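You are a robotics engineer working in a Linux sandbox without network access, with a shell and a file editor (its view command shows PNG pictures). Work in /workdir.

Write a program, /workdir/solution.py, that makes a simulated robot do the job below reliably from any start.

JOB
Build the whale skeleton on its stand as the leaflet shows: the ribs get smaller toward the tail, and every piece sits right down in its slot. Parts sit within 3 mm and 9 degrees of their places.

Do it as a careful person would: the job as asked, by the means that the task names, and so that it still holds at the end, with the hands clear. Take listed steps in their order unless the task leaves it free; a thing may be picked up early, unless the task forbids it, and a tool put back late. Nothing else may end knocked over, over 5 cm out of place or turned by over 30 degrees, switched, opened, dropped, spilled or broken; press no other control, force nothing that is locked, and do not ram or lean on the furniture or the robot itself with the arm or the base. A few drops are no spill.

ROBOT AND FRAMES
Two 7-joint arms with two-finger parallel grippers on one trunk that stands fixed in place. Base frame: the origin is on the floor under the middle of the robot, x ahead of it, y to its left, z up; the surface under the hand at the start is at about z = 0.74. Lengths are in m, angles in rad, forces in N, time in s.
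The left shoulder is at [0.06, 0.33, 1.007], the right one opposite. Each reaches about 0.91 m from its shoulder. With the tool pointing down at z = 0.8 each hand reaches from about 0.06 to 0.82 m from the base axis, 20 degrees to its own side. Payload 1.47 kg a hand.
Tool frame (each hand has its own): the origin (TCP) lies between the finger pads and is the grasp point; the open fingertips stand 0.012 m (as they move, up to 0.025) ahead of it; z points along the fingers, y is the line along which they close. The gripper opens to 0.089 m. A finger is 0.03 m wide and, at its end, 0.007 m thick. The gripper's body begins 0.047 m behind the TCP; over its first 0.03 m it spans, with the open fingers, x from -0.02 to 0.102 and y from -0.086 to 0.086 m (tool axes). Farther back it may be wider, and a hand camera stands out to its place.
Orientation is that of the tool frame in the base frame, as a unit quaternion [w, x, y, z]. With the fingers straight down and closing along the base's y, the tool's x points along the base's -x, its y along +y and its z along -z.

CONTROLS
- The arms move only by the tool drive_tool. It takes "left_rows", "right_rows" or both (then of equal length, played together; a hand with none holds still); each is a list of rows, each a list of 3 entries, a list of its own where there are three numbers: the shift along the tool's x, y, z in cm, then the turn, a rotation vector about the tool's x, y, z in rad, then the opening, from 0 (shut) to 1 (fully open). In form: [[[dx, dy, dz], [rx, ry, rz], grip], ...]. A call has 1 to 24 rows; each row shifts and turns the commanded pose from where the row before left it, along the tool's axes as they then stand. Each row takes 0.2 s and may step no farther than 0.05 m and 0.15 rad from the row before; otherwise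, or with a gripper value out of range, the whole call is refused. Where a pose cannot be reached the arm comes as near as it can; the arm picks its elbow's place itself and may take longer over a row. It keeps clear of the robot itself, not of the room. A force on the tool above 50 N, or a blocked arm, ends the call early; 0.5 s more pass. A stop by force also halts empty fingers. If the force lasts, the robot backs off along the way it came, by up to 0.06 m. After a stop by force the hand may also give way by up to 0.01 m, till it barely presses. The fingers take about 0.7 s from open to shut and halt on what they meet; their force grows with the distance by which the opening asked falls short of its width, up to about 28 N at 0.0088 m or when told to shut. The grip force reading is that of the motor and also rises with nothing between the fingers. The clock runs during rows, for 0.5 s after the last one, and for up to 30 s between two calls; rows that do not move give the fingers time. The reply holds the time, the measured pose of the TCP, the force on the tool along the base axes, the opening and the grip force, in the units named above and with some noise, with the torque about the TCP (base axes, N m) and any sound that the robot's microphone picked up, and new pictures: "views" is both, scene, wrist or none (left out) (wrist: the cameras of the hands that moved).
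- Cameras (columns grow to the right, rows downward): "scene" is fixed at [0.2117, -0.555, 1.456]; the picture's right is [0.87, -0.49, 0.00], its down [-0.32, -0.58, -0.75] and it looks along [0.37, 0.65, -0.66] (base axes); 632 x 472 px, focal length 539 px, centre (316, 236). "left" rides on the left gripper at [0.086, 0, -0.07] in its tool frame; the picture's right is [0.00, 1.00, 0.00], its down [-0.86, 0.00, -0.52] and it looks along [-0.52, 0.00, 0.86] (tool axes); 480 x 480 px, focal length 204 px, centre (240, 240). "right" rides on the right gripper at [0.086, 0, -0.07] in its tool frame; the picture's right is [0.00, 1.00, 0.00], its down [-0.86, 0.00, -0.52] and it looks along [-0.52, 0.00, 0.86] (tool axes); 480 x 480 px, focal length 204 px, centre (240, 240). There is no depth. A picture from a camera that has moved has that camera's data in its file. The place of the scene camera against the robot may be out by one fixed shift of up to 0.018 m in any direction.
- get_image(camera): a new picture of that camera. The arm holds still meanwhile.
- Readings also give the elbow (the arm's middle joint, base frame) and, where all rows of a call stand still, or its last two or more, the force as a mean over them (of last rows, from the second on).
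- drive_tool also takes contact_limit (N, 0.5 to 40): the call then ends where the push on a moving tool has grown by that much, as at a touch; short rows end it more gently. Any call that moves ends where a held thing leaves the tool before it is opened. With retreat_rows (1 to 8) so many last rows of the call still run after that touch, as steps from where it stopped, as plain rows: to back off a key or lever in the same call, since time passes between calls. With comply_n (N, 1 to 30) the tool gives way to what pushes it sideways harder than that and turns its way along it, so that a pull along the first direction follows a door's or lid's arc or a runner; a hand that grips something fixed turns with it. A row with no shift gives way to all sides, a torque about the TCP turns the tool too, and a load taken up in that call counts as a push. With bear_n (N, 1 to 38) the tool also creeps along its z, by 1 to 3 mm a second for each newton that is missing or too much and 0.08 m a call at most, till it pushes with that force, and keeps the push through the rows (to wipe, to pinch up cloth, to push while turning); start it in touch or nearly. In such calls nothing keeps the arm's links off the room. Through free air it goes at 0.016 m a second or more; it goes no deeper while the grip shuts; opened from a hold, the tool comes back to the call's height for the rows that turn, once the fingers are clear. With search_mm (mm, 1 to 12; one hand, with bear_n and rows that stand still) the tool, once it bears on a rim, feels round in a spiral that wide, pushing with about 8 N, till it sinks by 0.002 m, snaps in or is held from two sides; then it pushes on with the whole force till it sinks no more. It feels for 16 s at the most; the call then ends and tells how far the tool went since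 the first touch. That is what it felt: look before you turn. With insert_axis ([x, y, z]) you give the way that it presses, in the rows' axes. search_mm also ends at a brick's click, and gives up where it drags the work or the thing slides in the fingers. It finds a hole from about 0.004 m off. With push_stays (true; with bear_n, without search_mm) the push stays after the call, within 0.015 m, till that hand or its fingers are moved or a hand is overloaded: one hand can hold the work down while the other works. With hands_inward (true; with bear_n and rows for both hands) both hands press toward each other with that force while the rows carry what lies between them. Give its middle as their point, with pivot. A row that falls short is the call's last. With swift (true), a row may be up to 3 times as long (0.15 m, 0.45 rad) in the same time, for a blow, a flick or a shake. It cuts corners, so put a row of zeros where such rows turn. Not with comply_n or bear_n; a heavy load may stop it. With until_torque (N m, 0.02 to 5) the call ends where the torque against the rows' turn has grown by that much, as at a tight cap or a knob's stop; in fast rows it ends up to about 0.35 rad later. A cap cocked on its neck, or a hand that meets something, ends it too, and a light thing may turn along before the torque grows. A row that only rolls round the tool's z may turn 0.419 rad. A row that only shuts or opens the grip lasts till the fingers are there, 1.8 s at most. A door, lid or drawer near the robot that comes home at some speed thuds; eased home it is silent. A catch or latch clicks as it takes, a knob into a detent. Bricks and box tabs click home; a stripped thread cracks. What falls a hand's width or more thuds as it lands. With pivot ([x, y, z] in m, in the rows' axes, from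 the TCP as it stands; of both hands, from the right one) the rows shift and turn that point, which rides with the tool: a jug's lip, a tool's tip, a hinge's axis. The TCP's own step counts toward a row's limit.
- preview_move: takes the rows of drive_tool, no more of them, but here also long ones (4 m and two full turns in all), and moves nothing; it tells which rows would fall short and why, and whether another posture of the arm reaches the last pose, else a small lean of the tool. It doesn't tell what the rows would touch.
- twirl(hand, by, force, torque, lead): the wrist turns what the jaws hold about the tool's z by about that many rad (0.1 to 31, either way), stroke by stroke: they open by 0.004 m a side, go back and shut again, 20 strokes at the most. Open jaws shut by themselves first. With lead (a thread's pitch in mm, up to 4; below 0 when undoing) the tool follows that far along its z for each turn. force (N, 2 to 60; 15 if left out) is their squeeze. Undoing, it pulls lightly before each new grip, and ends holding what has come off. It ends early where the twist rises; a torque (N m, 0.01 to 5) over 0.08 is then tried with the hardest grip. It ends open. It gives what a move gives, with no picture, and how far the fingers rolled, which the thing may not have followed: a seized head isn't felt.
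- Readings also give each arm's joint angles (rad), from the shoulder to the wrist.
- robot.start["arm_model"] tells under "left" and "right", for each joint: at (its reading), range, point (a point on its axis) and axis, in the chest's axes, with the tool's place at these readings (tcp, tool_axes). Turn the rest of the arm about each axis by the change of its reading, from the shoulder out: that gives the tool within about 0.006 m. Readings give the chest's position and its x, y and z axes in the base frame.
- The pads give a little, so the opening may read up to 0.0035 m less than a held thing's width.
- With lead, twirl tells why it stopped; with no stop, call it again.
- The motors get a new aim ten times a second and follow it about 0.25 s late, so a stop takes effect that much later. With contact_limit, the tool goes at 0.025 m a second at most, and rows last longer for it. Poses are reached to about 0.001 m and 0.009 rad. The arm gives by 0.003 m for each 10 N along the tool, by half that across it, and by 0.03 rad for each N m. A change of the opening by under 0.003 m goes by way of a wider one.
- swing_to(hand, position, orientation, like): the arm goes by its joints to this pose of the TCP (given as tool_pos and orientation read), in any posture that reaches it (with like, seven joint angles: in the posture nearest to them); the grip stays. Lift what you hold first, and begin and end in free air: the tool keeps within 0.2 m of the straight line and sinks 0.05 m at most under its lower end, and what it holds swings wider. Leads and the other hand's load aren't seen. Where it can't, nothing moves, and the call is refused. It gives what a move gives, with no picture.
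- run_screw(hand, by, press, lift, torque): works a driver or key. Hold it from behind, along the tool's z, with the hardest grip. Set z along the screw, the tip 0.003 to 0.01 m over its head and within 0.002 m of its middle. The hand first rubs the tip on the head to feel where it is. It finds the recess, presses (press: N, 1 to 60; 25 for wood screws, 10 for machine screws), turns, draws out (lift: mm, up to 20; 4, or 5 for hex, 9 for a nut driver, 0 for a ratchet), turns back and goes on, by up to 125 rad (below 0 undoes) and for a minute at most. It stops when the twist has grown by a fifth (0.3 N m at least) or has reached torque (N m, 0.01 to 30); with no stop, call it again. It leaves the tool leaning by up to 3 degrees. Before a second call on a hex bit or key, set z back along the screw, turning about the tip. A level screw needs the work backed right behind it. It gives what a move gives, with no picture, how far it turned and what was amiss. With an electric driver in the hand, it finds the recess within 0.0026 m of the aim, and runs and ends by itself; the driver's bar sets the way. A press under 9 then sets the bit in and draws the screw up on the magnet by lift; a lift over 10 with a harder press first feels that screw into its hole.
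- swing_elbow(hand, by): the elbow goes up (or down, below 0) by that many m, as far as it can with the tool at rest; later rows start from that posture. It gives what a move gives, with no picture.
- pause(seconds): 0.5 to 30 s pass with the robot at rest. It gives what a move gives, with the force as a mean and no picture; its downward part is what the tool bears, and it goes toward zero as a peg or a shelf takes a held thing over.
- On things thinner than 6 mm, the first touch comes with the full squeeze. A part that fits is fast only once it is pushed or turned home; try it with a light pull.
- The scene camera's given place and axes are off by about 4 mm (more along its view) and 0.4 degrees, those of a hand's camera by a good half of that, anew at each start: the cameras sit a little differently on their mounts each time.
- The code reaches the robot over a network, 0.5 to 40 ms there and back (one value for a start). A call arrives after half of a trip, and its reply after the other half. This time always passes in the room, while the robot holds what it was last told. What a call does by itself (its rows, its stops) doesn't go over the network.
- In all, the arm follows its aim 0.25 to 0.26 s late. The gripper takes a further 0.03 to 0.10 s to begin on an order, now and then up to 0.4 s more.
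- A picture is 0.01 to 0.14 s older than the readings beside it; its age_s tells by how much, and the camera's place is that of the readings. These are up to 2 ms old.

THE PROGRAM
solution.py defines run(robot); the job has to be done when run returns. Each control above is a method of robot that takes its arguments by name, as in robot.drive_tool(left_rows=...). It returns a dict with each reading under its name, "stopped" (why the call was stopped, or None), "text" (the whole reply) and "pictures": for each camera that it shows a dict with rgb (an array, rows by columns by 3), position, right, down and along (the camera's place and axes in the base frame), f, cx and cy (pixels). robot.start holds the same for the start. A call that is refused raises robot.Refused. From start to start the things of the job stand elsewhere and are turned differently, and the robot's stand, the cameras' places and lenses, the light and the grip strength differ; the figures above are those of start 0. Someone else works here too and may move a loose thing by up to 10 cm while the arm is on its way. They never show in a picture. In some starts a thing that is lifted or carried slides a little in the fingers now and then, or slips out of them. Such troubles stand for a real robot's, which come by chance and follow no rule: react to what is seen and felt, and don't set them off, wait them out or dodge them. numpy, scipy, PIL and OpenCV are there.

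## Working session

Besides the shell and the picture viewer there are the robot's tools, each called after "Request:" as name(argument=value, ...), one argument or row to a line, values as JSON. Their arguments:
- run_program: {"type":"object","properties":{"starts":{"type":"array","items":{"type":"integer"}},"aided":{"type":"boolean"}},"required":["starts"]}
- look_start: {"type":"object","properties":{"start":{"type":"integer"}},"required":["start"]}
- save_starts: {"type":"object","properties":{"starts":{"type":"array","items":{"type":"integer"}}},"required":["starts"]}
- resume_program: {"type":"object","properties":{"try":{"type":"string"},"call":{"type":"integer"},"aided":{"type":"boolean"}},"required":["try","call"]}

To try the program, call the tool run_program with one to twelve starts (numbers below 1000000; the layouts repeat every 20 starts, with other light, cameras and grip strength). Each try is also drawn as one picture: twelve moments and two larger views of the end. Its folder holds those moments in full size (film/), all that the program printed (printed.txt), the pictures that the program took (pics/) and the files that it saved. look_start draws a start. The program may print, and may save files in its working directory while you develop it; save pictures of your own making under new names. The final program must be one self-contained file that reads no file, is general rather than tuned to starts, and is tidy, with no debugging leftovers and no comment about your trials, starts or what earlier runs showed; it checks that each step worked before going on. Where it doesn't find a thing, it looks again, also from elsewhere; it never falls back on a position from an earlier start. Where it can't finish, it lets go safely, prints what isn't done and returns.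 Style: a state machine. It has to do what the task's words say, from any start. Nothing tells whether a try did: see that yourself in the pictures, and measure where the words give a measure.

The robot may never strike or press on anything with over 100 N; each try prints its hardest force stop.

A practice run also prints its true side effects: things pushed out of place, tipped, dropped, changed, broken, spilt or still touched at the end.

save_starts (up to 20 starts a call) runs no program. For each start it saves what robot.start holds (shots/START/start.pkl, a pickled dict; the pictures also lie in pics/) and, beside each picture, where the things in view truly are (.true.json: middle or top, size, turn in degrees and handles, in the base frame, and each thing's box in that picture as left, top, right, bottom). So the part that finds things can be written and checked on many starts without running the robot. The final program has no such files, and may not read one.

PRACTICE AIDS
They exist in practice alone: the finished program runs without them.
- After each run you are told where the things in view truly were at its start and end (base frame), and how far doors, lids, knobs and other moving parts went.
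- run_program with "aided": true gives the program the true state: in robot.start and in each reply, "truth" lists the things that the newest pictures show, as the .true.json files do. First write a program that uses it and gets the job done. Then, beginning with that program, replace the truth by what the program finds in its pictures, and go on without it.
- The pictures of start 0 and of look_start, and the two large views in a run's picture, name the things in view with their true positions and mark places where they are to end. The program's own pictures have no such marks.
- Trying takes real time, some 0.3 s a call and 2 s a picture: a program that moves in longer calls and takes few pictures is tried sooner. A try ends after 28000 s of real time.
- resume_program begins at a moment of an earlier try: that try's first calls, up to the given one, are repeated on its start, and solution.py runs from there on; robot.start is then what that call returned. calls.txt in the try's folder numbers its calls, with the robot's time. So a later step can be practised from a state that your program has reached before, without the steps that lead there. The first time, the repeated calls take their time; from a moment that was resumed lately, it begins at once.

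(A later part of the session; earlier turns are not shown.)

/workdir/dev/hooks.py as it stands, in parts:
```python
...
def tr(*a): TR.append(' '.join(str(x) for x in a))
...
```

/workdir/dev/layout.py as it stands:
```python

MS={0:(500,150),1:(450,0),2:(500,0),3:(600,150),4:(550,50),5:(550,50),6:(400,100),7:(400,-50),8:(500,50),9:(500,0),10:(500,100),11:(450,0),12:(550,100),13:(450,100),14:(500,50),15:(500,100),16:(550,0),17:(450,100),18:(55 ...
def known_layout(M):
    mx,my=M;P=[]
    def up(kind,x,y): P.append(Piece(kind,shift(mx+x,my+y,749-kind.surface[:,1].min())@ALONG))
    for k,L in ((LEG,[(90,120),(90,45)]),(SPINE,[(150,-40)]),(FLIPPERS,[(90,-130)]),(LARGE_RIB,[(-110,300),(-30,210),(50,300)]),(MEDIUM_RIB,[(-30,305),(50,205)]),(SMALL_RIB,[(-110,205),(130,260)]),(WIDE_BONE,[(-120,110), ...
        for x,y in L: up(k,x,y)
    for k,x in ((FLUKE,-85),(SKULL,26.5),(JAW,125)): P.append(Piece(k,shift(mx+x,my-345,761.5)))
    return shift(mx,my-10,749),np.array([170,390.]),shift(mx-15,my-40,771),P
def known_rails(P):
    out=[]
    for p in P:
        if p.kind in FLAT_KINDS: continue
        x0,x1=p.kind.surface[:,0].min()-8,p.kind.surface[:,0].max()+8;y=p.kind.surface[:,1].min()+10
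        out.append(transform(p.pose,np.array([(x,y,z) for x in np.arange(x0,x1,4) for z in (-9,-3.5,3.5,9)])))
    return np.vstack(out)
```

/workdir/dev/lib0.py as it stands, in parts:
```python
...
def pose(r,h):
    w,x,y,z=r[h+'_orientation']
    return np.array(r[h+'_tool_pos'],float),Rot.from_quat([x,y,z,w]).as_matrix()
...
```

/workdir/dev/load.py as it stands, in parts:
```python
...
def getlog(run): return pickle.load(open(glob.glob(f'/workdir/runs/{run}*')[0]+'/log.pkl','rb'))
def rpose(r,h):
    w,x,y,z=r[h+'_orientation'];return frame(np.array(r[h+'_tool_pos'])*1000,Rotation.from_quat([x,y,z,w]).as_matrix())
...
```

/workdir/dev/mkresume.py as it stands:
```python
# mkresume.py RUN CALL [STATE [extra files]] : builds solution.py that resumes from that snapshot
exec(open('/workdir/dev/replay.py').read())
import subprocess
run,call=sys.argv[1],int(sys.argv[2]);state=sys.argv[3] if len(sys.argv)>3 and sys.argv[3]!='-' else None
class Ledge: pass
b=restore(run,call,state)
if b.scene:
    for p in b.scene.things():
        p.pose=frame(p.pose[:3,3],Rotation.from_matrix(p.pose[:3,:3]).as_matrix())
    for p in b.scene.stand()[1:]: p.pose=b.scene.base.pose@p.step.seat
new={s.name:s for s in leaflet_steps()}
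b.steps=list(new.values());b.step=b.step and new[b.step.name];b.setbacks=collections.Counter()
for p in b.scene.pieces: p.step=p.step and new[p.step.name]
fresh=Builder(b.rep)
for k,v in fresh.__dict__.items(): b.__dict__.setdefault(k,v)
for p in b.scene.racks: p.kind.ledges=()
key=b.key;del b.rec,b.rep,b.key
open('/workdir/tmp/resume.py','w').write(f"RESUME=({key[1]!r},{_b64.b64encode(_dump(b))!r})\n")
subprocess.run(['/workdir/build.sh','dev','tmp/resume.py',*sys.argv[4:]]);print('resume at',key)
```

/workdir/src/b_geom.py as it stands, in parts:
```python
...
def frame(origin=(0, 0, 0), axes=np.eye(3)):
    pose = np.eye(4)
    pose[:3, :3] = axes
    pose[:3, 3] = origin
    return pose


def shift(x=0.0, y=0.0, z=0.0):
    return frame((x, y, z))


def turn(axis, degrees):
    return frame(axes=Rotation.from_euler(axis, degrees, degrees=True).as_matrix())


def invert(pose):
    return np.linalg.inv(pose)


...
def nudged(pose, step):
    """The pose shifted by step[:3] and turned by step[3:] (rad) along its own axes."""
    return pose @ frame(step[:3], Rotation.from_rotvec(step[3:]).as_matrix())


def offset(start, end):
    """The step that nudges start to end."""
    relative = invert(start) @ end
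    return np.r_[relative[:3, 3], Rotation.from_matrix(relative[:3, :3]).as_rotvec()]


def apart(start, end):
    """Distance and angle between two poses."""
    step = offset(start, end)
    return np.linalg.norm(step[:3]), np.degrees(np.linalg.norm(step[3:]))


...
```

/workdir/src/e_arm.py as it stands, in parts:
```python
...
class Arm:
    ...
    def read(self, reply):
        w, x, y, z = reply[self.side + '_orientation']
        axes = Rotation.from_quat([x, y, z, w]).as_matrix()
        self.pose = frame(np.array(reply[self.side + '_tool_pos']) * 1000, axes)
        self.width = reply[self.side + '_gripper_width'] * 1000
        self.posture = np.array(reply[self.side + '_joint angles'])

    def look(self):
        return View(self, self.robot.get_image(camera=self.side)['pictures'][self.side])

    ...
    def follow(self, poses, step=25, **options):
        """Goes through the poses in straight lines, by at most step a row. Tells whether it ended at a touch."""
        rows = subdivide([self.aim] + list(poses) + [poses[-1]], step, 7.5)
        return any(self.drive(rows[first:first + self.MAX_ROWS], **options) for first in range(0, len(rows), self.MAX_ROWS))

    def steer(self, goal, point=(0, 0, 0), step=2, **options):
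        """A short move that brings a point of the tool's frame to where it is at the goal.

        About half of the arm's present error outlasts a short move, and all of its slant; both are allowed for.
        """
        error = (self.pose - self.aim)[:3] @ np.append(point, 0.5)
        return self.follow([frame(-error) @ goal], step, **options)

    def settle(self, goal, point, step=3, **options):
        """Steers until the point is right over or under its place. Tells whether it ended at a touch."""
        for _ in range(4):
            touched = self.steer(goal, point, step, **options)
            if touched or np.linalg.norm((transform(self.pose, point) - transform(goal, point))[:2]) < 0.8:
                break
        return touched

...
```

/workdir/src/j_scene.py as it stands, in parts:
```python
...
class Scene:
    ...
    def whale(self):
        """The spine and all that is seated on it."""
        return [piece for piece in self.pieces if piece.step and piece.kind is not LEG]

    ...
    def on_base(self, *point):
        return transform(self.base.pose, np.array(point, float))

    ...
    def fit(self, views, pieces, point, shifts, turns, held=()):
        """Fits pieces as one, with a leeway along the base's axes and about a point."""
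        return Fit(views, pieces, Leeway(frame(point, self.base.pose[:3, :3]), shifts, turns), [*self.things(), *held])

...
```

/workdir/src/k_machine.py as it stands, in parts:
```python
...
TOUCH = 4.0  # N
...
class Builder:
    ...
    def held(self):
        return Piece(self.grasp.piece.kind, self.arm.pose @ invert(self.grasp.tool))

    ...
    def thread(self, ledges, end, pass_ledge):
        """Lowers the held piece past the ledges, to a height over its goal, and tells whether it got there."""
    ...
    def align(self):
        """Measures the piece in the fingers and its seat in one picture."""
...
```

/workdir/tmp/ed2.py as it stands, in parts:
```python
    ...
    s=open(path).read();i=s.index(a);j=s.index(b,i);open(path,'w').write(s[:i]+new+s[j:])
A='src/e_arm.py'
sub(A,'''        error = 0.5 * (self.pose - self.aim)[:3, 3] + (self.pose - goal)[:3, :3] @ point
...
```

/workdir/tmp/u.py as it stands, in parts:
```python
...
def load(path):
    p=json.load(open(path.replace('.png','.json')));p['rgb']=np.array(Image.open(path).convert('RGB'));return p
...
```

```bash
cd /workdir && cat runs/020_start10/printed.txt | head -30; grep -v "fit " runs/020_start10/trace.txt | head -120 | cut -c1-220
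```

```text
jaw, insert: the piece does not go in
jaw, align: the stand is not where it was
jaw, insert: the piece does not go in
jaw, examine: the jaw is 7 mm and 11 degrees off
jaw, insert: the piece does not go in
Not done: jaw, skull
calls 325 real 989
[0 1016s] insert 
    pic 3 r [ 508.5 -115.2  882.1] err [-0.02  0.84 -0.21] w32.1 | spine [0.484, 0.065, 0.863] tilt 2
    pic 5 r [ 508.6 -116.6  887.5] err [ 0.09 -0.58  0.03] w32.1
    pic 8 r [ 508.8 -115.5  881.7] err [-0.13  0.16 -0.6 ] w32.1
    [8] ledge 9 ok held-seat [-0.19  0.42 11.32] -> [0.31 0.42 5.62] goal-seat [ 0.65 -0.12]
[11 1029s] verify 
    pic 12 r [ 509.6 -116.3  928.3] err [ 0.4  -0.18 -0.57] w38.4
[12 1029s] choose 
[12 1029s] approach jaw
      right cost -0.72 lean 0 0 yaw -90 -90 w 56 open 70 tool [  0.    -9.   -13.82] at [ 624.56 -234.53  761.22]
    pic 16 r [ 624.9 -254.2  824.5] err [ 0.76 -0.15 -0.59] w69.7
[16 1039s] grip 
[19 1045s] lift 
    pic 21 r [ 624.2 -254.6  794. ] err [-0.36  0.1  -0.9 ] w56.0 | held true-model [-0.24 -0.13  0.57] tilt 1
[21 1046s] carry 
[23 1056s] align 
    pic 24 r [484.9 194.2 905.6] err [0.44 0.41 1.38] w56.0 | held true-model [ 0.18  0.3  -0.36] tilt 1
[24 1056s] insert 
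    pic 27 r [484.9 193.6 889. ] err [ 0.58  0.59 -0.64] w56.0 | held true-model [ 0.17 -0.23  0.49] tilt 1
    [27] ledge 24 ok held-seat [ 0.21  0.1  25.75] -> [ 0.31  0.44 20.48] goal-seat [-0.04 -0.01]
    pic 31 r [484.4 193.5 877.7] err [ 0.32  0.69 -0.19] w56.0 | held true-model [ 0.72 -0.17  0.73] tilt 2 | spine [0.485, 0.065, 0.863] tilt 2
    pic 33 r [484.4 193.5 882.4] err [-0.18  0.35 -0.67] w56.0 | held true-model [ 0.72 -0.17  0.03] tilt 2
    pic 37 r [485.7 193.8 878.7] err [0.61 1.17 0.61] w56.0 | held true-model [ 0.4   0.55 -0.24] tilt 2 | spine [0.484, 0.065, 0.862] tilt 1
    pic 39 r [485.6 193.8 883.3] err [0.79 0.78 0.22] w56.0 | held true-model [ 0.5  -0.45  0.16] tilt 2
    pic 43 r [486. 194. 878.] err [0.27 1.23 0.44] w56.0 | held true-model [0.03 0.45 0.52] tilt 1 | spine [0.484, 0.065, 0.863] tilt 2
    pic 45 r [486.9 194.  883. ] err [ 0.79  0.66 -0.12] w56.0 | held true-model [0.13 0.45 0.52] tilt 1
    pic 51 r [488.5 193.7 877.3] err [ 0.99  0.93 -0.4 ] w56.0 | held true-model [0.51 0.71 0.14] tilt 1 | spine [0.485, 0.065, 0.863] tilt 2
    pic 53 r [488.1 193.8 881.9] err [ 0.35  0.59 -1.24] w56.0 | held true-model [0.91 0.61 0.54] tilt 1
    pic 57 r [489.6 193.9 877.7] err [ 0.53  1.07 -0.27] w56.0 | held true-model [0.43 0.66 0.81] tilt 2 | spine [0.485, 0.066, 0.863] tilt 2
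    pic 59 r [490.2 194.  883.3] err [0.87 0.98 0.16] w56.0 | held true-model [0.83 0.56 0.21] tilt 2 | spine [0.487, 0.065, 0.861] tilt 1
    pic 63 r [492.  194.2 877.9] err [ 0.84  1.39 -0.36] w56.0 | held true-model [-0.03  0.43  0.58] tilt 2 | spine [0.486, 0.066, 0.863] tilt 2
    pic 65 r [492.2 194.  882.7] err [ 0.82  0.88 -0.46] w56.0 | held true-model [0.77 0.63 0.78] tilt 2 | spine [0.487, 0.065, 0.861] tilt 2
    pic 69 r [493.3 193.5 877.9] err [ 0.2   1.01 -0.03] w56.0 | held true-model [0.62 0.29 0.64] tilt 2 | spine [0.484, 0.065, 0.864] tilt 3
    pic 71 r [494.  193.7 883.4] err [0.51 0.67 0.23] w56.0 | held true-model [0.92 0.09 0.14] tilt 2 | spine [0.488, 0.065, 0.862] tilt 2
    pic 75 r [496.  194.2 878.4] err [0.37 1.38 0.22] w56.0 | held true-model [0.85 0.67 0.06] tilt 1 | spine [0.486, 0.066, 0.864] tilt 3
    pic 77 r [496.9 194.4 883.2] err [ 1.23  1.51 -0.04] w56.0 | held true-model [0.94 0.43 0.2 ] tilt 1 | spine [0.489, 0.065, 0.862] tilt 3
    [78] ledge 12 MISS held-seat [ 0.61  0.4  14.25] -> [14.38 -0.75 14.49] goal-seat [14.26 -0.44]
   !! SETBACK the piece does not go in -> align tcp [498.5 193.  904.7] q [ 46.  49.   8.  55.  -7.  76. 146.]
[79 1142s] align 
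    pic 80 r [498.5 193.  904.7] err [ 0.87  1.08 -0.31] w56.0 | held true-model [1.3  0.98 0.76] tilt 1
   !! SETBACK the stand is not where it was -> find_stand tcp [498.5 193.  904.7] q [ 46.  49.   8.  55.  -7.  76. 146.]
[80 1142s] find_stand 
    pic 83 r [452.8  97.2 964.5] err [ 0.51  1.99 -0.89] w56.0
    pic 85 r [453.   25.8 965.6] err [0.71 1.47 0.21] w56.0
[85 1155s] carry 
[88 1169s] align 
    pic 89 r [484.2 194.9 903.6] err [-0.33  1.74 -1.14] w56.0 | held true-model [-0.48 -0.63 -0.11] tilt 0
[89 1169s] insert 
    pic 95 r [485.4 194.6 890.6] err [0.98 2.38 0.38] w56.0 | held true-model [ 0.32 -0.26 -0.04] tilt 0 | spine [0.485, 0.065, 0.863] tilt 2
    pic 97 r [485.6 194.6 894.8] err [ 0.81  1.24 -0.53] w56.0 | held true-model [ 0.12 -0.26  0.76] tilt 0
    pic 102 r [484.8 193.  889.8] err [1.04 0.83 0.22] w56.0 | held true-model [-0.08  0.34  0.76] tilt 0 | spine [0.485, 0.064, 0.863] tilt 2
    pic 104 r [484.7 195.  894.7] err [ 0.51  1.92 -0.62] w56.0 | held true-model [0.02 0.34 0.86] tilt 0
    pic 110 r [485.5 194.5 889.8] err [ 0.5   2.09 -0.02] w56.0 | held true-model [ 0.22 -0.16  0.76] tilt 0
    [110] ledge 24 ok held-seat [ 0.63  1.15 26.08] -> [ 0.73  1.15 20.98] goal-seat [ 0.15 -0.07]
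    pic 117 r [485.3 194.4 877.1] err [ 0.71  2.41 -1.04] w56.0 | held true-model [ 0.43 -0.11  0.42] tilt 0 | spine [0.485, 0.066, 0.863] tilt 2
    pic 119 r [485.4 196.3 883. ] err [ 0.49  3.   -0.25] w56.0 | held true-model [ 0.33 -0.01  0.52] tilt 0
    pic 126 r [485.4 193.8 878.2] err [ 0.87  1.65 -0.18] w56.0 | held true-model [ 0.26 -0.45  0.34] tilt 0 | spine [0.485, 0.065, 0.862] tilt 1
    pic 128 r [485.7 195.  882.1] err [ 0.93  1.64 -1.18] w56.0 | held true-model [-0.04  0.35  0.44] tilt 0
    pic 134 r [484.9 195.  878.4] err [0.71 2.47 0.03] w56.0 | held true-model [-0.27 -0.6   0.16] tilt 0 | spine [0.485, 0.066, 0.862] tilt 1
    pic 136 r [484.8 194.9 882. ] err [ 0.07  1.51 -1.31] w56.0 | held true-model [-0.15 -0.49  0.57] tilt 0
    pic 143 r [484.8 194.1 878.1] err [ 0.84  1.72 -0.39] w56.0 | held true-model [-0.1   0.25  0.42] tilt 0 | spine [0.485, 0.065, 0.862] tilt 1
    pic 145 r [485.  196.  882.3] err [ 1.1   2.57 -1.04] w56.0 | held true-model [-0.3   0.35  0.22] tilt 0
    pic 149 r [483.7 193.6 877.6] err [ 0.54  1.16 -0.63] w56.0 | held true-model [-0.02 -0.25 -0.03] tilt 0 | spine [0.485, 0.065, 0.863] tilt 2
    pic 151 r [484.1 195.3 882.5] err [ 0.61  2.01 -0.81] w56.0 | held true-model [-0.42  0.05  0.07] tilt 0
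    pic 158 r [483.  194.3 877.8] err [ 0.92  1.55 -0.48] w56.0 | held true-model [-0.2   0.04  0.76] tilt 0 | spine [0.485, 0.065, 0.863] tilt 1
    pic 160 r [483.  195.5 882.6] err [ 0.3   2.13 -0.75] w56.0 | held true-model [-0.22 -0.15 -0.02] tilt 0
    pic 167 r [482.  194.2 877.7] err [ 0.64  2.04 -0.33] w56.0 | held true-model [-0.22  0.13  0.79] tilt 0 | spine [0.485, 0.065, 0.863] tilt 1
    pic 169 r [482.  193.8 883.7] err [0.06 0.55 0.4 ] w56.0 | held true-model [-0.2   0.55  0.83] tilt 0
    pic 176 r [481.7 193.9 877.2] err [ 0.82  1.82 -0.78] w56.0 | held true-model [0.04 0.59 0.39] tilt 0 | spine [0.486, 0.066, 0.863] tilt 2
    pic 178 r [480.7 195.8 882.4] err [-0.    2.59 -0.91] w56.0 | held true-model [ 0.08 -0.31  0.2 ] tilt 0 | spine [0.484, 0.065, 0.861] tilt 1
    [179] ledge 12 MISS held-seat [ 0.31  1.41 14.13] -> [-5.56  0.56 13.79] goal-seat [-6.02  0.13]
   !! SETBACK the piece does not go in -> align tcp [480.3 194.5 905.7] q [ 46.  45.  10.  63.  -9.  72. 144.]
[180 1289s] align 
    pic 181 r [480.3 194.5 905.7] err [ 1.26  2.35 -0.34] w56.0 | held true-model [-0.5   0.1  -0.07] tilt 0
[181 1289s] insert 
    pic 187 r [485.1 194.6 889.9] err [ 0.78  2.57 -0.32] w56.0 | held true-model [-0.39 -0.1   0.37] tilt 0 | spine [0.485, 0.065, 0.863] tilt 2
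    pic 189 r [484.9 195.8 894.2] err [ 0.73  2.53 -0.94] w56.0 | held true-model [-0.19 -0.26  0.12] tilt 0
    pic 195 r [485.2 194.9 890.4] err [1.1  2.39 0.69] w56.0 | held true-model [-0.43  0.62 -0.02] tilt 0 | spine [0.485, 0.065, 0.863] tilt 2
    pic 197 r [485.5 195.4 894.6] err [ 1.36  1.8  -0.52] w56.0 | held true-model [ 0.26  0.09 -0.25] tilt 0
    pic 201 r [484.7 194.6 889.2] err [ 0.99  1.84 -0.6 ] w56.0 | held true-model [ 0.06 -0.11  0.15] tilt 0
    [201] ledge 24 ok held-seat [-0.14  1.13 25.53] -> [ 0.66  1.37 20.59] goal-seat [-0.07  0.19]
    pic 208 r [483.2 195.1 877.6] err [ 0.11  2.68 -0.23] w56.0 | held true-model [0.51 0.44 0.79] tilt 0 | spine [0.485, 0.066, 0.863] tilt 1
    pic 210 r [484.4 195.6 883.3] err [0.47 2.14 0.15] w56.0 | held true-model [ 0.31 -0.06  0.09] tilt 0
    pic 217 r [484.7 194.3 877.5] err [ 0.58  2.15 -0.23] w56.0 | held true-model [ 0.01  0.19 -0.13] tilt 0 | spine [0.485, 0.065, 0.863] tilt 2
    pic 219 r [484.6 195.8 883.2] err [0.18 2.38 0.15] w56.0 | held true-model [ 0.13 -0.29  0.19] tilt 0
    pic 226 r [483.  194.6 878.8] err [-1.04  2.19  1.15] w56.0 | held true-model [ 0.68 -0.01 -0.38] tilt 0 | spine [0.485, 0.065, 0.862] tilt 1
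    pic 228 r [484.5 195.4 883.6] err [0.1  1.8  0.47] w56.0 | held true-model [ 0.16  0.21 -0.16] tilt 0
    pic 232 r [483.8 194.6 878.6] err [-0.13  1.89  0.81] w56.0 | held true-model [-0.11 -0.13 -0.26] tilt 0 | spine [0.485, 0.065, 0.862] tilt 1
    [232] ledge 12 ok held-seat [ 0.32  0.48 14.69] -> [-0.82  1.18  9.99] goal-seat [-0.76  0.01]
[235 1360s] verify 
    pic 236 r [484.  194.4 921.1] err [0.07 1.92 0.39] w61.6
[236 1360s] examine 
    pic 242 l [475.3 219.  978.9] err [-0.44 -0.07 -0.95] w18.0
    pic 246 l [464.9 203.4 980.4] err [-1.44  0.62  0.55] w18.0
    pic 250 l [476.3 186.8 979. ] err [ 0.56  0.31 -0.85] w18.0
   !! SETBACK the jaw is 7 mm and 11 degrees off -> choose tcp [476.3 186.8 979. ] q [ 24.  -7.   2. 124. -17.  63. -87.]
[250 1384s] choose 
[250 1384s] approach jaw
      left cost -0.32 lean 4 15 yaw -90 -90 w 56 open 70 tool [ 0.   -2.24 10.29] at [484.74 214.62 864.55]
    pic 252 l [484.  202.8 923.3] err [-0.8  -0.62  1.24] w69.9
[252 1391s] grip 
[255 1397s] lift 
    pic 257 l [485.4 200.1 900.5] err [0.37 0.3  0.4 ] w56.0 | held true-model [-0.38  0.68 -0.45] tilt 12
[257 1399s] carry 
[258 1400s] align 
    pic 259 l [485.7 200.3 902.3] err [ 0.43 -0.13  0.29] w56.0 | held true-model [ 0.25 -0.11  0.48] tilt 1
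[259 1400s] insert 
    pic 263 l [484.9 200.7 887.4] err [-0.84  0.17 -0.17] w56.0 | held true-model [ 0.15 -0.53  0.48] tilt 1
    [263] ledge 24 ok held-seat [-0.29  0.16 25.36] -> [-0.39  0.16 21.36] goal-seat [ 0.01 -0.  ]
    pic 267 l [485.2 200.  875.8] err [-0.17 -0.37  0.6 ] w56.0 | held true-model [ 0.84  0.12 -0.02] tilt 1 | spine [0.485, 0.064, 0.862] tilt 1
    pic 269 l [485.  200.3 879.6] err [-0.3  -0.2  -0.89] w56.0 | held true-model [ 0.04 -0.16  0.22] tilt 1
    pic 273 l [484.4 200.9 875.5] err [-1.21  0.3   0.58] w56.0 | held true-model [0.62 0.2  0.27] tilt 1 | spine [0.485, 0.065, 0.862] tilt 1
    pic 275 l [484.4 201.  880. ] err [-1.01  0.53 -0.36] w56.0 | held true-model [ 0.62  0.07 -0.23] tilt 1
    pic 279 l [484.7 200.2 874.5] err [-0.88 -0.15 -0.25] w56.0 | held true-model [ 0.35 -0.09  0.3 ] tilt 1 | spine [0.486, 0.065, 0.863] tilt 2
    pic 281 l [484.1 200.3 879.9] err [-1.34 -0.12 -0.45] w56.0 | held true-model [-0.07 -0.17 -0.08] tilt 1
    pic 285 l [485.2 200.4 875.8] err [-0.62 -0.25  0.63] w56.0 | held true-model [-0.16 -0.27  0.05] tilt 1 | spine [0.485, 0.065, 0.862] tilt 1
    pic 287 l [485.1 200.5 879.6] err [-0.33 -0.18 -0.7 ] w56.0 | held true-model [-0.06 -0.37  0.25] tilt 1
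    pic 291 l [486.3 200.7 875.7] err [-0.45  0.26  0.65] w56.0 | held true-model [-0.28 -0.6   0.11] tilt 1 | spine [0.485, 0.065, 0.862] tilt 1
    pic 293 l [485.8 200.6 880.5] err [-0.78  0.1   0.22] w56.0 | held true-model [ 0.21 -0.48  0.32] tilt 1
    pic 298 l [487.7 200.  875.2] err [ 0.02 -0.47  0.7 ] w56.0 | held true-model [0.42 0.17 0.61] tilt 1 | spine [0.485, 0.065, 0.863] tilt 1
```

View /workdir/tmp/a.png

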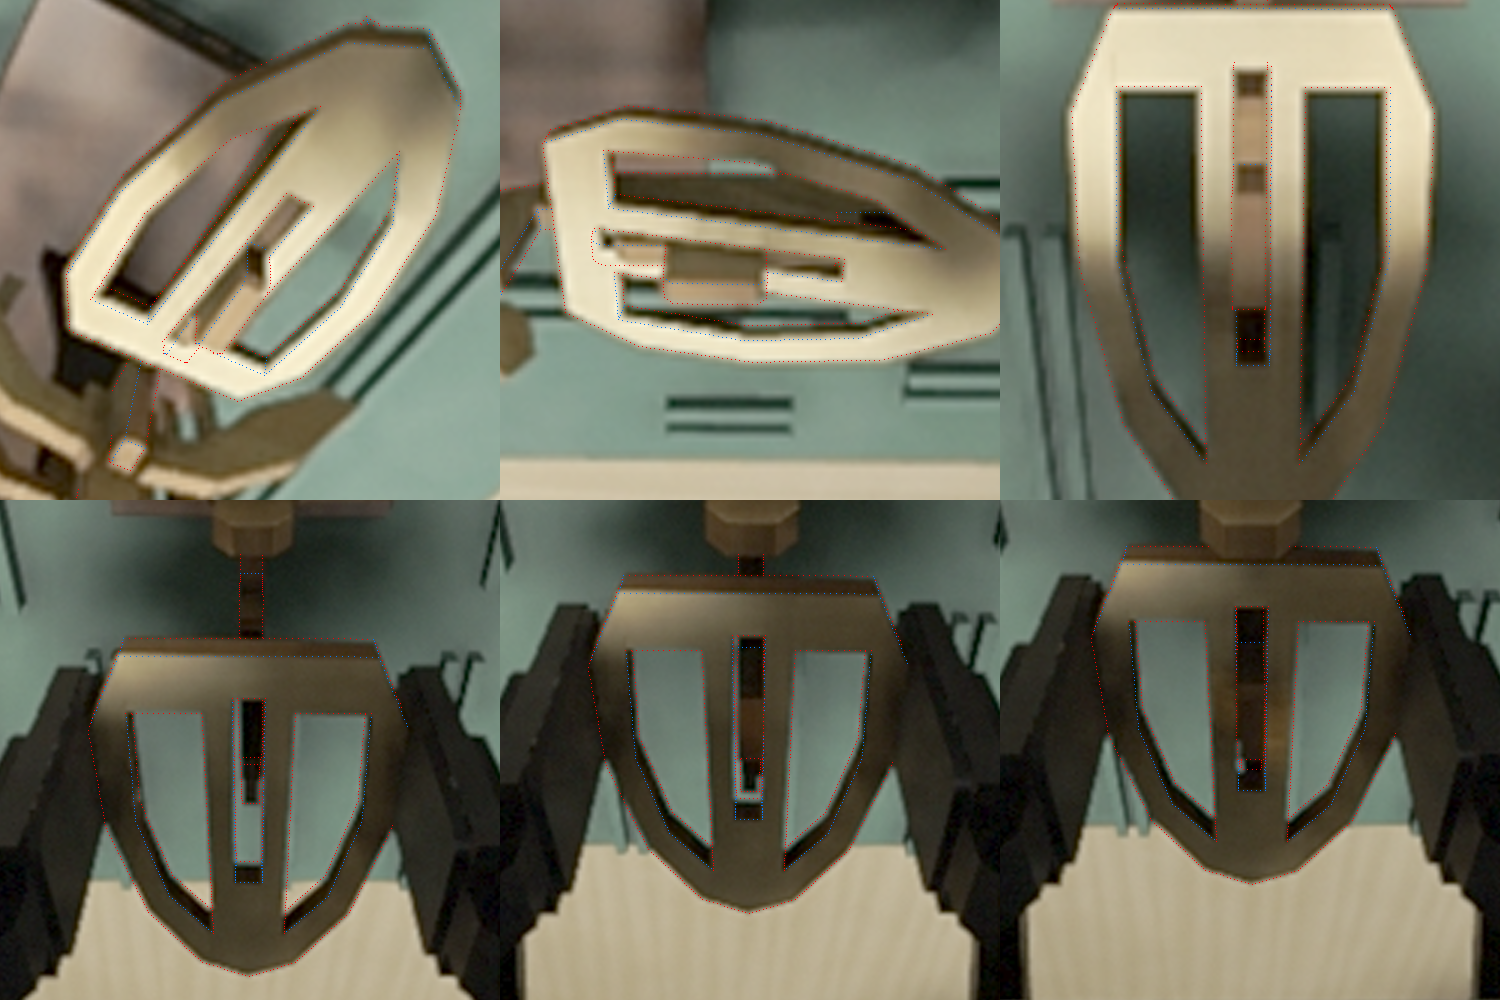

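```bash
cd /workdir && cat dev/load.py | head -40; cat > tmp/x5.py <<'E'
exec(open('/workdir/dev/load.py').read())
import re
# errors from traces are sparse; rebuild aims by integrating rows between stops
rows=[]
for run in ['015_start10','015_start3','015_start7','015_start9','018_start10','020_start10','014_start0','014_start1','014_start2','014_start5']:
    log,_=getlog(run)
    aim={};hist={'left':[],'right':[]}
    for n,kw,r,_t in log[1:]:
        if isinstance(r,str) or n=='get_image': continue
        if n=='swing_to':
            w,x,y,z=kw['orientation'];aim[kw['hand']]=frame(np.array(kw['position'])*1000,Rotation.from_quat([x,y,z,w]).as_matrix());hist[kw['hand']]=[];continue
        if n!='drive_tool': continue
        side=[k for k in kw if 'rows' in k][0][:-5]
        if side not in aim: continue
        a0=aim[side];a=a0
        for row in kw[side+'_rows']: a=nudged(a,np.r_[np.array(row[0])*10,row[1]])
        P=rpose(r,side)
        if r['stopped'] or 'bear_n' in kw: del aim[side];continue
        aim[side]=a;e=(P-a)[:3,3];d=apart(a0,a)
        if d[0]<20 and d[1]<5 and len(hist[side])>=1: rows.append((e,list(hist[side]),run,side))
        if d[0]>40 or d[1]>10: hist[side]=[]
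        hist[side].append(e)
print(len(rows))
for k in (0,0.15,0.25,0.35,0.5):
  for rho in (0.2,0.35,0.5,0.7):
    res=[]
    for e,h,_,_ in rows:
        b=np.zeros(3)
        for x in h: b=b+k*(x-b)
        res.append(e-(b+rho*(h[-1]-b)))
    res=np.array(res);print(k,rho,np.sqrt((res**2).mean(0)).round(3),end=' | ')
  print()
E
python3 tmp/x5.py
```

```text
import glob,pickle,time,sys,os
for _f in sorted(glob.glob('/workdir/src/[a-y]_*.py')): exec(compile(open(_f).read(),_f,'exec'))
exec(open('/workdir/dev/layout.py').read())
np.set_printoptions(suppress=True,precision=2,linewidth=200)
def unpack(r):
    if isinstance(r,dict) and r.get('pictures'):
        r=dict(r);r['pictures']={k:dict(p,rgb=cv2.imdecode(p['rgb'],1)) for k,p in r['pictures'].items()}
    return r
def getlog(run): return pickle.load(open(glob.glob(f'/workdir/runs/{run}*')[0]+'/log.pkl','rb'))
def rpose(r,h):
    w,x,y,z=r[h+'_orientation'];return frame(np.array(r[h+'_tool_pos'])*1000,Rotation.from_quat([x,y,z,w]).as_matrix())
def pics(run):
    "list of dicts: tag, side, picture, last reply, piece note, truth"
    log,notes=getlog(run);out=[];piece=None
    for n in notes:
        if n[1]=='piece': piece=n[2:]
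        if n[1]=='pic':
            i=n[0]-1;last=[l[2] for l in log[:i] if isinstance(l[2],dict) and 't' in l[2]][-1]
            out.append(dict(i=i,tag=n[2],side=n[3],raw=log[i][2],last=last,piece=piece,truth=log[i][2].get('truth')))
    return out,log[0][2],notes
def rgb_of(p): return cv2.imdecode(p['raw']['pictures'][p['side']]['rgb'],1)
def bright(im,g=0.7): return (255*(im/255.)**g).astype(np.uint8)
def sheet(ims,n,path='/workdir/tmp/a.png',scale=1):
    ims=[cv2.resize(i,None,fx=scale,fy=scale,interpolation=cv2.INTER_AREA if scale<1 else cv2.INTER_CUBIC) for i in ims]
    while len(ims)%n: ims.append(ims[0]*0)
    cv2.imwrite(path,np.vstack([np.hstack(ims[i:i+n]) for i in range(0,len(ims),n)])[...,::-1])
class FakeArm:
    def __init__(s,side): s.side=side;s.mount=np.zeros(7)
class Data:
    def __init__(s,run):
        s.P,s.start,s.notes=pics(run);s.arms={h:FakeArm(h) for h in ('left','right')};s.cache={}
        s.M=[n[2] for n in s.notes if n[1]=='M'][0]
        s.mat,s.half,s.base,s.pieces=known_layout(s.M)
    def idx(s,*tags): return [k for k,p in enumerate(s.P) if p['tag'] in tags]
    def view(s,k):
        if k not in s.cache:
            p=s.P[k];a=s.arms[p['side']];a.pose=rpose(p['last'],a.side);a.width=p['last'][a.side+'_gripper_width']*1000
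            s.cache[k]=View(a,dict(p['raw']['pictures'][a.side],rgb=rgb_of(p)))
        return s.cache[k]
def overlay(v,pieces,z=2,others=(),crop=None,g=0.6):
995
0 0.2 [0.6  0.75 0.97] | 0 0.35 [0.55 0.66 0.87] | 0 0.5 [0.5  0.58 0.78] | 0 0.7 [0.48 0.52 0.69] | 
0.15 0.2 [0.52 0.47 0.84] | 0.15 0.35 [0.49 0.46 0.78] | 0.15 0.5 [0.48 0.46 0.72] | 0.15 0.7 [0.48 0.48 0.66] | 
0.25 0.2 [0.5  0.46 0.79] | 0.25 0.35 [0.48 0.46 0.74] | 0.25 0.5 [0.47 0.47 0.69] | 0.25 0.7 [0.48 0.49 0.65] | 
0.35 0.2 [0.49 0.46 0.74] | 0.35 0.35 [0.48 0.47 0.7 ] | 0.35 0.5 [0.48 0.47 0.67] | 0.35 0.7 [0.48 0.49 0.64] | 
0.5 0.2 [0.48 0.47 0.69] | 0.5 0.35 [0.48 0.48 0.67] | 0.5 0.5 [0.48 0.49 0.65] | 0.5 0.7 [0.49 0.5  0.64] | 
```

```bash
cd /workdir && python3 - <<'E'
import re
p='src/e_arm.py';s=open(p).read()
s=s.replace("About half of the arm's present error outlasts a short move, and all of its slant; both are allowed for.","Most of the arm's present error outlasts a short move, and all of its slant; both are allowed for.").replace("np.append(point, 0.5)","np.append(point, 0.8)")
open(p,'w').write(s)
E
cat > tmp/exp_jaw.py <<'E'
def dev_setup(b,rec):
    def insert():
        arm,grasp=b.arm,b.grasp
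        def T():
            return [(t['name'][:9],t['centre'],t['tilt']) for t in rec.truth or [] if 'spine' in t['name'] or 'jaw' in t['name']]
        def slant(tag):
            v=arm.look();fit=b.scene.fit([v],b.scene.whale(),b.scene.on_base(0,63,91),(0.7,0.7,0.2),(3,1.5,1),[b.held()])
            d=-np.degrees(fit.deviation[3]);tr('  >>',tag,'dip %.2f'%d,'held',np.round(offset(grasp.goal0,b.held().pose)*[1,1,1,57.3,57.3,57.3],2));return d
        grasp.goal0=b.scene.base.pose@b.step.seat
        for trial,(pitch,fwd) in enumerate([(6,1.5),(6,1.5),(-6,-1.5),(6,1.5),(8,2)]):
            if not b.thread((24,),0,b.pass_by_tapping): b.align();continue
            goal=grasp.goal;B=b.scene.base.pose[:3,:3];P=frame(goal[:3,3],B)
            def at(h,pitch=0,yaw=0,fwd=0): return P@shift(0,fwd,h)@turn('z',yaw)@turn('x',-pitch)@invert(P)@goal@grasp.tool
            lift=23*np.sin(np.radians(abs(pitch)))
            arm.settle(at(12+lift+1.5,pitch,0,fwd),grasp.origin,contact_limit=TOUCH)
            h=12+lift-3.5
            arm.steer(at(h,pitch,0,fwd),grasp.origin,contact_limit=TOUCH)
            d=slant(f'trial {trial} pitch {pitch} down')
            for yaw in (1,2,0,-1,-2,0):
                if d<0.7: break
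                arm.steer(at(h,pitch,yaw,fwd),grasp.origin);d=slant(f'yaw {yaw}')
            if d<0.7:
                arm.follow([at(h,pitch,0,0),at(8,0,0,0)],1);d=slant('level at 8')
                arm.steer(at(4),grasp.origin,contact_limit=TOUCH);d=slant('level at 4')
                arm.follow([at(15)],1)
            arm.follow([at(17),at(36)],2);b.align()
        return 'end'
    b.insert=insert
E
python3 dev/mkresume.py 020 24 insert tmp/exp_jaw.py; sed -n '640,646p' runs/020_start10/calls.txt
```

```text
1999 solution.py
resume at (24, 'insert')
640 1046.5 s get_image
641 1052.1 s drive_tool
642 1055.9 s drive_tool
643 1055.9 s get_image
644 1058.5 s drive_tool
645 1059.9 s drive_tool
646 1059.9 s get_image
```

Request:
resume_program(
  try="020_start10",
  call=643,
  aided=true,
)

```text
start 10: the program ran to its end; ended at 1240 s after 172 calls; force stops 0; side effects: whale jaw is still touched; picture: runs/021_start10/film.png
truly, at the start (base frame, m): stand leg middle [0.59, 0.22, 0.807], turned -90.0 degrees; stand leg middle [0.59, 0.145, 0.807], turned -90.0 degrees; whale spine middle [0.65, 0.065, 0.771], turned -90.0 degrees; flipper piece middle [0.59, -0.03, 0.787], turned -90.0 degrees; large rib middle [0.39, 0.4, 0.797], turned -90.0 degrees; large rib middle [0.47, 0.31, 0.797], turned -90.0 degrees; large rib middle [0.55, 0.4, 0.797], turned -90.0 degrees; medium rib middle [0.47, 0.405, 0.789], turned -90.0 degrees; medium rib middle [0.55, 0.305, 0.789], turned -90.0 degrees; small rib middle [0.39, 0.305, 0.781], turned -90.0 degrees; small rib middle [0.63, 0.36, 0.781], turned -90.0 degrees; wide tail bone middle [0.38, 0.21, 0.772], turned -90.0 degrees; wide tail bone middle [0.38, 0.06, 0.772], turned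 -90.0 degrees; wide tail bone middle [0.38, -0.015, 0.772], turned -90.0 degrees; narrow tail bone middle [0.38, 0.135, 0.768], turned -90.0 degrees; narrow tail bone middle [0.38, -0.085, 0.768], turned -90.0 degrees
truly, at the end (base frame, m): stand leg middle [0.485, 0.124, 0.817], turned -180.0 degrees; whale spine middle [0.485, 0.068, 0.865], turned -90.0 degrees; flipper piece middle [0.485, 0.152, 0.853], turned -1.0 degrees; large rib middle [0.484, 0.098, 0.856], turned -180.0 degrees; large rib middle [0.485, 0.116, 0.854], turned 0.0 degrees; large rib middle [0.485, 0.134, 0.85], turned -180.0 degrees; medium rib middle [0.485, 0.081, 0.866], turned -180.0 degrees; whale jaw middle [0.483, 0.22, 0.891], turned -90.0 degrees; model stand middle [0.485, 0.06, 0.76], turned -90.0 degrees; whale project board middle [0.515, 0.06, 0.75], turned -90.0 degrees; whale leaflet middle [0.852, 0.062, 0.873], turned -93.0 degrees
calls 173 real 376
```

```bash
cd /workdir && grep -v "fit " runs/021_start10/trace.txt | cut -c1-230 | sed 's/held true-model/htm/' | head -130
```

```text
    pic 3 r [484.8 193.4 889.5] err [0.24 1.08 0.01] w56.1 | htm [ 0.27 -0.03 -0.01] tilt 1 | spine [0.484, 0.064, 0.864] tilt 2
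    pic 5 r [484.9 193.9 894.8] err [ 0.32  0.75 -0.27] w56.1 | htm [0.17 0.51 0.72] tilt 1
    pic 9 r [484.1 193.  890.3] err [-0.6   0.9   0.18] w56.1 | htm [-0.03  0.37  0.19] tilt 1 | spine [0.485, 0.064, 0.863] tilt 2
    pic 11 r [485.  194.1 894.6] err [-0.01  1.02 -0.51] w56.1 | htm [ 0.07  0.27 -0.11] tilt 1
    pic 14 r [485.9 193.3 889.3] err [ 0.79  1.11 -0.08] w56.1 | htm [0.17 0.07 0.19] tilt 1 | spine [0.484, 0.065, 0.864] tilt 2
    pic 16 r [485.1 194.7 894.5] err [ 0.35  1.49 -0.55] w56.1 | htm [-0.03 -0.29  0.02] tilt 1
    pic 19 r [483.6 193.1 889.6] err [-0.87  0.59 -0.19] w56.1 | htm [ 0.47  0.31 -0.08] tilt 1
    [19] ledge 24 ok held-seat [-0.39  0.7  25.55] -> [-0.99 -0.1  21.05] goal-seat [0.08 0.15]
    pic 22 r [484.5 197.2 881.1] err [-0.44  1.75  0.68] w56.1 | htm [ 0.62 -0.27  0.8 ] tilt 6 | spine [0.485, 0.065, 0.863] tilt 2
  >> trial 0 pitch 6 down dip 1.52 held [  -0.14    2.56   11.63    0.11 -179.72    9.51]
    pic 24 r [485.  196.3 880.5] err [-0.22  1.41  0.58] w56.1 | htm [0.18 0.74 0.33] tilt 6 | spine [0.485, 0.065, 0.863] tilt 2
  >> yaw 1 dip 1.84 held [   0.23    1.7    11.06    1.39 -179.72    9.26]
    pic 26 r [485.  196.2 880.5] err [-0.17  1.06  0.52] w56.1 | htm [-0.78  0.05  0.37] tilt 6 | spine [0.486, 0.065, 0.863] tilt 2
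  >> yaw 2 dip 1.83 held [  0.1    1.57  11.04  -2.91 179.71  -9.39]
    pic 28 r [484.2 196.3 879.9] err [-0.63  0.88 -0.14] w56.1 | htm [-0.06  0.56 -0.11] tilt 6 | spine [0.485, 0.065, 0.863] tilt 2
  >> yaw 0 dip 2.11 held [  -0.46    1.72   10.47    0.11 -179.66    9.13]
    pic 30 r [485.  196.9 881. ] err [-0.11  1.37  0.45] w56.1 | htm [ 1.09  0.14 -0.18] tilt 6 | spine [0.484, 0.065, 0.863] tilt 2
  >> yaw -1 dip 1.53 held [   0.49    2.3    11.56   -1.54 -179.57    9.24]
    pic 32 r [484.5 196.6 880.5] err [-0.04  1.44  0.42] w56.1 | htm [0.5  0.59 0.31] tilt 6 | spine [0.483, 0.065, 0.863] tilt 2
  >> yaw -2 dip 1.75 held [   0.15    2.02   11.07   -2.94 -179.64    9.12]
    pic 34 r [484.4 196.7 880.4] err [-0.36  1.63  0.3 ] w56.1 | htm [-0.3   0.14  0.38] tilt 6 | spine [0.485, 0.065, 0.863] tilt 2
  >> yaw 0 dip 1.72 held [  -0.2     2.14   10.98   -0.27 -179.75    9.  ]
[35 1091s] align 
    pic 36 r [484.4 194.4 904.3] err [-0.29  1.09 -0.32] w56.1 | htm [ 0.71 -0.06  0.16] tilt 2
    pic 39 r [483.5 193.5 889.9] err [-0.85  1.5   0.16] w56.1 | htm [ 0.64 -0.2   0.58] tilt 2 | spine [0.485, 0.065, 0.863] tilt 2
    pic 41 r [483.7 194.  895.4] err [-0.54  0.84  0.32] w56.1 | htm [0.44 0.3  0.08] tilt 2
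    pic 44 r [484.4 193.3 890.7] err [-0.07  1.02  0.28] w56.1 | htm [0.74 0.   0.78] tilt 2
    [44] ledge 24 ok held-seat [ 0.06  0.55 26.52] -> [ 0.16  0.15 22.12] goal-seat [ 0.41 -0.03]
    pic 47 r [484.6 195.9 880.6] err [0.14 0.99 0.04] w56.1 | htm [ 0.5  -0.06  0.25] tilt 6 | spine [0.485, 0.064, 0.863] tilt 2
  >> trial 1 pitch 6 down dip 1.68 held [ -0.     1.33  11.14   0.13 179.63  -9.33]
    pic 49 r [484.6 196.  881. ] err [-0.04  0.7   0.55] w56.1 | htm [-0.43  0.01  0.86] tilt 6 | spine [0.485, 0.064, 0.863] tilt 2
  >> yaw 1 dip 1.50 held [ -0.15   1.43  11.54  -1.4  179.62  -9.34]
    pic 51 r [485.4 196.5 880.6] err [0.46 0.97 0.56] w56.1 | htm [-0.2   0.66  0.18] tilt 6 | spine [0.486, 0.065, 0.863] tilt 2
  >> yaw 2 dip 1.97 held [  0.53   1.96  11.16  -2.92 179.46  -9.08]
    pic 53 r [484.5 196.3 880.1] err [0.28 1.03 0.08] w56.1 | htm [-0.39  0.51  0.69] tilt 6 | spine [0.485, 0.065, 0.863] tilt 2
  >> yaw 0 dip 2.03 held [ -0.13   1.77  10.66  -0.13 179.64  -9.08]
    pic 55 r [484.4 196.7 880.8] err [0.13 1.48 0.41] w56.1 | htm [ 0.66  0.22 -0.04] tilt 6 | spine [0.485, 0.065, 0.863] tilt 2
  >> yaw -1 dip 1.56 held [ -0.09   2.2   11.37   1.4  179.72  -8.96]
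    pic 57 r [483.4 196.6 880.3] err [-0.86  1.76  0.18] w56.1 | htm [1.59 0.51 0.45] tilt 6 | spine [0.482, 0.064, 0.863] tilt 2
  >> yaw -2 dip 1.91 held [ -0.94   2.09  10.87   2.93 179.7   -8.95]
    pic 59 r [484.5 196.4 880.4] err [-0.82  1.78  0.09] w56.1 | htm [ 0.62 -0.49  0.56] tilt 6 | spine [0.485, 0.064, 0.863] tilt 2
  >> yaw 0 dip 2.00 held [ -0.12   1.77  10.9    0.13 179.69  -9.72]
[60 1116s] align 
    pic 61 r [484.1 194.2 904.8] err [-0.57  1.06  0.15] w56.1 | htm [0.07 0.1  0.69] tilt 2
    pic 66 r [483.4 193.2 890. ] err [-0.72  1.69  0.82] w56.1 | htm [-0.24  0.09  0.47] tilt 2
    [66] ledge 24 ok held-seat [ 0.7  -0.17 25.99] -> [-1.    0.43 21.39] goal-seat [-0.02 -0.  ]
    pic 70 r [484.3 189.9 879.5] err [-0.82  1.7   0.84] w56.1 | htm [-0.17  0.11  0.4 ] tilt 6
  >> trial 2 pitch -6 down dip 0.00 held [ -0.34  -1.84  12.09   0.01 179.75   9.53]
    pic 72 r [483.7 194.9 877.4] err [-0.7   2.12  0.77] w56.1 | htm [ 0.47 -0.6   0.07] tilt 2 | spine [0.485, 0.065, 0.863] tilt 2
  >> level at 8 dip 1.66 held [  -0.99    1.81    8.9     0.11 -179.86   -0.11]
    pic 74 r [484.5 191.9 872.2] err [-0.48  0.83  0.2 ] w56.1 | htm [0.67 0.4  0.27] tilt 2 | spine [0.485, 0.062, 0.866] tilt 4
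  >> level at 4 dip 4.33 held [  -0.19   -1.19    3.7     0.11 -179.86   -0.11]
[76 1138s] align 
    pic 77 r [485.3 193.7 905.7] err [0.9  0.92 1.07] w56.1 | htm [-0.13 -0.4  -0.23] tilt 2 | spine [0.485, 0.068, 0.865] tilt 4
    pic 81 r [484.3 196.4 890.6] err [0.37 1.96 1.24] w56.1 | htm [-0.11 -0.13 -0.12] tilt 2 | spine [0.485, 0.068, 0.865] tilt 4
    pic 83 r [485.1 196.5 896. ] err [0.54 1.11 0.86] w56.1 | htm [ 0.09 -0.23  0.48] tilt 2 | spine [0.485, 0.068, 0.865] tilt 4
    pic 86 r [483.5 196.1 890.4] err [0.18 0.99 1.14] w56.1 | htm [-0.32  0.15  0.08] tilt 2 | spine [0.485, 0.068, 0.865] tilt 4
    pic 88 r [484.5 196.7 896.5] err [0.44 1.13 1.35] w56.1 | htm [-0.32 -0.45 -0.02] tilt 2 | spine [0.485, 0.068, 0.865] tilt 4
    pic 91 r [483.8 195.4 889.6] err [-0.33  0.71  1.17] w56.1 | htm [ 0.38 -0.15 -0.12] tilt 2 | spine [0.485, 0.068, 0.865] tilt 4
    pic 93 r [484.4 196.7 896.2] err [0.24 1.32 1.07] w56.1 | htm [-0.22 -0.45  0.28] tilt 2 | spine [0.485, 0.068, 0.865] tilt 4
    pic 97 r [483.2 195.9 889. ] err [0.2  1.11 0.64] w56.1 | htm [-0.02  0.35  0.48] tilt 2 | spine [0.485, 0.068, 0.865] tilt 4
    pic 99 r [483.5 197.1 896.1] err [-0.18  1.44  0.97] w56.1 | htm [0.68 0.15 0.38] tilt 2 | spine [0.485, 0.068, 0.865] tilt 4
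    pic 103 r [483.8 195.7 889.5] err [0.96 1.49 0.76] w56.1 | htm [ 0.38 -0.45 -0.02] tilt 2 | spine [0.485, 0.068, 0.865] tilt 4
    pic 105 r [483.4 197.1 896.3] err [0.27 1.67 1.15] w56.1 | htm [0.78 0.15 0.18] tilt 2 | spine [0.485, 0.068, 0.865] tilt 4
    pic 108 r [483.4 196.1 889.7] err [0.39 1.63 1.49] w56.1 | htm [-0.22  0.15 -0.22] tilt 2 | spine [0.485, 0.068, 0.865] tilt 4
    pic 110 r [483.7 197.3 896.3] err [0.13 1.93 1.14] w56.1 | htm [ 0.48 -0.05  0.18] tilt 2 | spine [0.485, 0.068, 0.865] tilt 4
    pic 113 r [484.  195.4 890.4] err [0.25 1.3  1.61] w56.1 | htm [ 0.18 -0.15  0.08] tilt 2 | spine [0.485, 0.068, 0.865] tilt 4
    pic 115 r [483.  196.6 896. ] err [-0.43  0.99  0.84] w56.1 | htm [ 0.18 -0.35  0.48] tilt 2 | spine [0.485, 0.068, 0.865] tilt 4
    pic 118 r [482.4 196.1 889.6] err [-0.08  1.26  0.48] w56.1 | htm [-0.22  0.15 -0.12] tilt 2 | spine [0.485, 0.068, 0.865] tilt 4
    pic 120 r [482.5 197.  896. ] err [-0.22  1.45  0.85] w56.1 | htm [0.68 0.25 0.48] tilt 2 | spine [0.485, 0.068, 0.865] tilt 4
    [121] ledge 24 MISS held-seat [ 0.31 -0.08 26.47] -> [-1.47 -0.18 26.27] goal-seat [-1.97 -0.05]
[122 1188s] align 
    pic 123 r [483.6 196.2 905.5] err [0.85 2.13 1.3 ] w56.1 | htm [ 0.58  0.05 -0.02] tilt 2 | spine [0.485, 0.068, 0.865] tilt 4
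    pic 126 r [484.1 195.5 889.2] err [0.26 1.41 0.69] w56.1 | htm [ 0.06 -0.22  0.23] tilt 2 | spine [0.485, 0.068, 0.865] tilt 4
    pic 128 r [485.  197.4 896.2] err [0.28 1.72 1.09] w56.1 | htm [ 0.16 -0.12  0.23] tilt 2 | spine [0.485, 0.068, 0.865] tilt 4
    pic 133 r [483.5 196.  889.7] err [-0.22  1.38  1.15] w56.1 | htm [ 0.66  0.31 -0.21] tilt 2 | spine [0.485, 0.068, 0.865] tilt 4
    pic 135 r [483.9 197.6 897.5] err [-0.05  2.02  2.38] w56.1 | htm [ 0.26 -0.29 -0.01] tilt 2 | spine [0.485, 0.068, 0.865] tilt 4
    pic 138 r [484.3 196.  890.3] err [0.02 1.52 1.69] w56.1 | htm [-0.14  0.31  0.19] tilt 2 | spine [0.485, 0.068, 0.865] tilt 4
    pic 140 r [483.4 197.2 896.2] err [-0.47  1.64  1.08] w56.1 | htm [-0.24  0.11  0.29] tilt 2 | spine [0.485, 0.068, 0.865] tilt 4
    pic 144 r [485.2 195.3 889. ] err [0.51 1.21 0.34] w56.1 | htm [-0.06 -0.01  0.46] tilt 2 | spine [0.485, 0.068, 0.865] tilt 4
    pic 146 r [484.1 197.3 895.2] err [-0.19  1.57  0.07] w56.1 | htm [ 0.04 -0.01  0.26] tilt 2 | spine [0.485, 0.068, 0.865] tilt 4
    pic 150 r [484.7 196.3 890.6] err [0.02 1.8  1.47] w56.1 | htm [ 0.44 -0.01 -0.14] tilt 2 | spine [0.485, 0.068, 0.865] tilt 4
    pic 152 r [485.1 197.5 894.8] err [ 0.45  2.03 -0.33] w56.1 | htm [ 0.04 -0.21  0.66] tilt 2 | spine [0.485, 0.068, 0.865] tilt 4
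    pic 155 r [484.2 195.5 890.7] err [0.24 1.05 1.32] w56.1 | htm [-0.02 -0.21 -0.23] tilt 2 | spine [0.485, 0.068, 0.865] tilt 4
    pic 157 r [484.1 196.9 895.8] err [0.06 1.29 0.66] w56.1 | htm [ 0.08  0.39 -0.33] tilt 2 | spine [0.485, 0.068, 0.865] tilt 4
    pic 160 r [483.2 195.8 889. ] err [-0.35  1.56  0.32] w56.1 | htm [-0.02  0.49  0.47] tilt 2 | spine [0.485, 0.068, 0.865] tilt 4
    pic 162 r [483.8 197.6 895.8] err [-0.11  2.2   0.66] w56.1 | htm [ 0.38 -0.31 -0.33] tilt 2 | spine [0.485, 0.068, 0.865] tilt 4
    pic 166 r [483.6 195.7 888.9] err [ 0.23  1.73 -0.26] w56.1 | htm [-0.44 -0.42  0.53] tilt 2 | spine [0.485, 0.068, 0.865] tilt 4
    pic 168 r [484.4 197.4 895.8] err [0.82 1.58 0.64] w56.1 | htm [-0.24 -0.12  0.63] tilt 2 | spine [0.485, 0.068, 0.865] tilt 4
    [170] ledge 24 MISS held-seat [ 0.44  0.25 26.81] -> [-1.88  0.03 27.19] goal-seat [-1.44 -0.18]
[171 1240s] align 
    pic 172 r [482.8 196.  904.5] err [0.4  2.12 0.73] w56.1 | htm [ 0.38  0.29 -0.03] tilt 2 | spine [0.485, 0.068, 0.865] tilt 4
```

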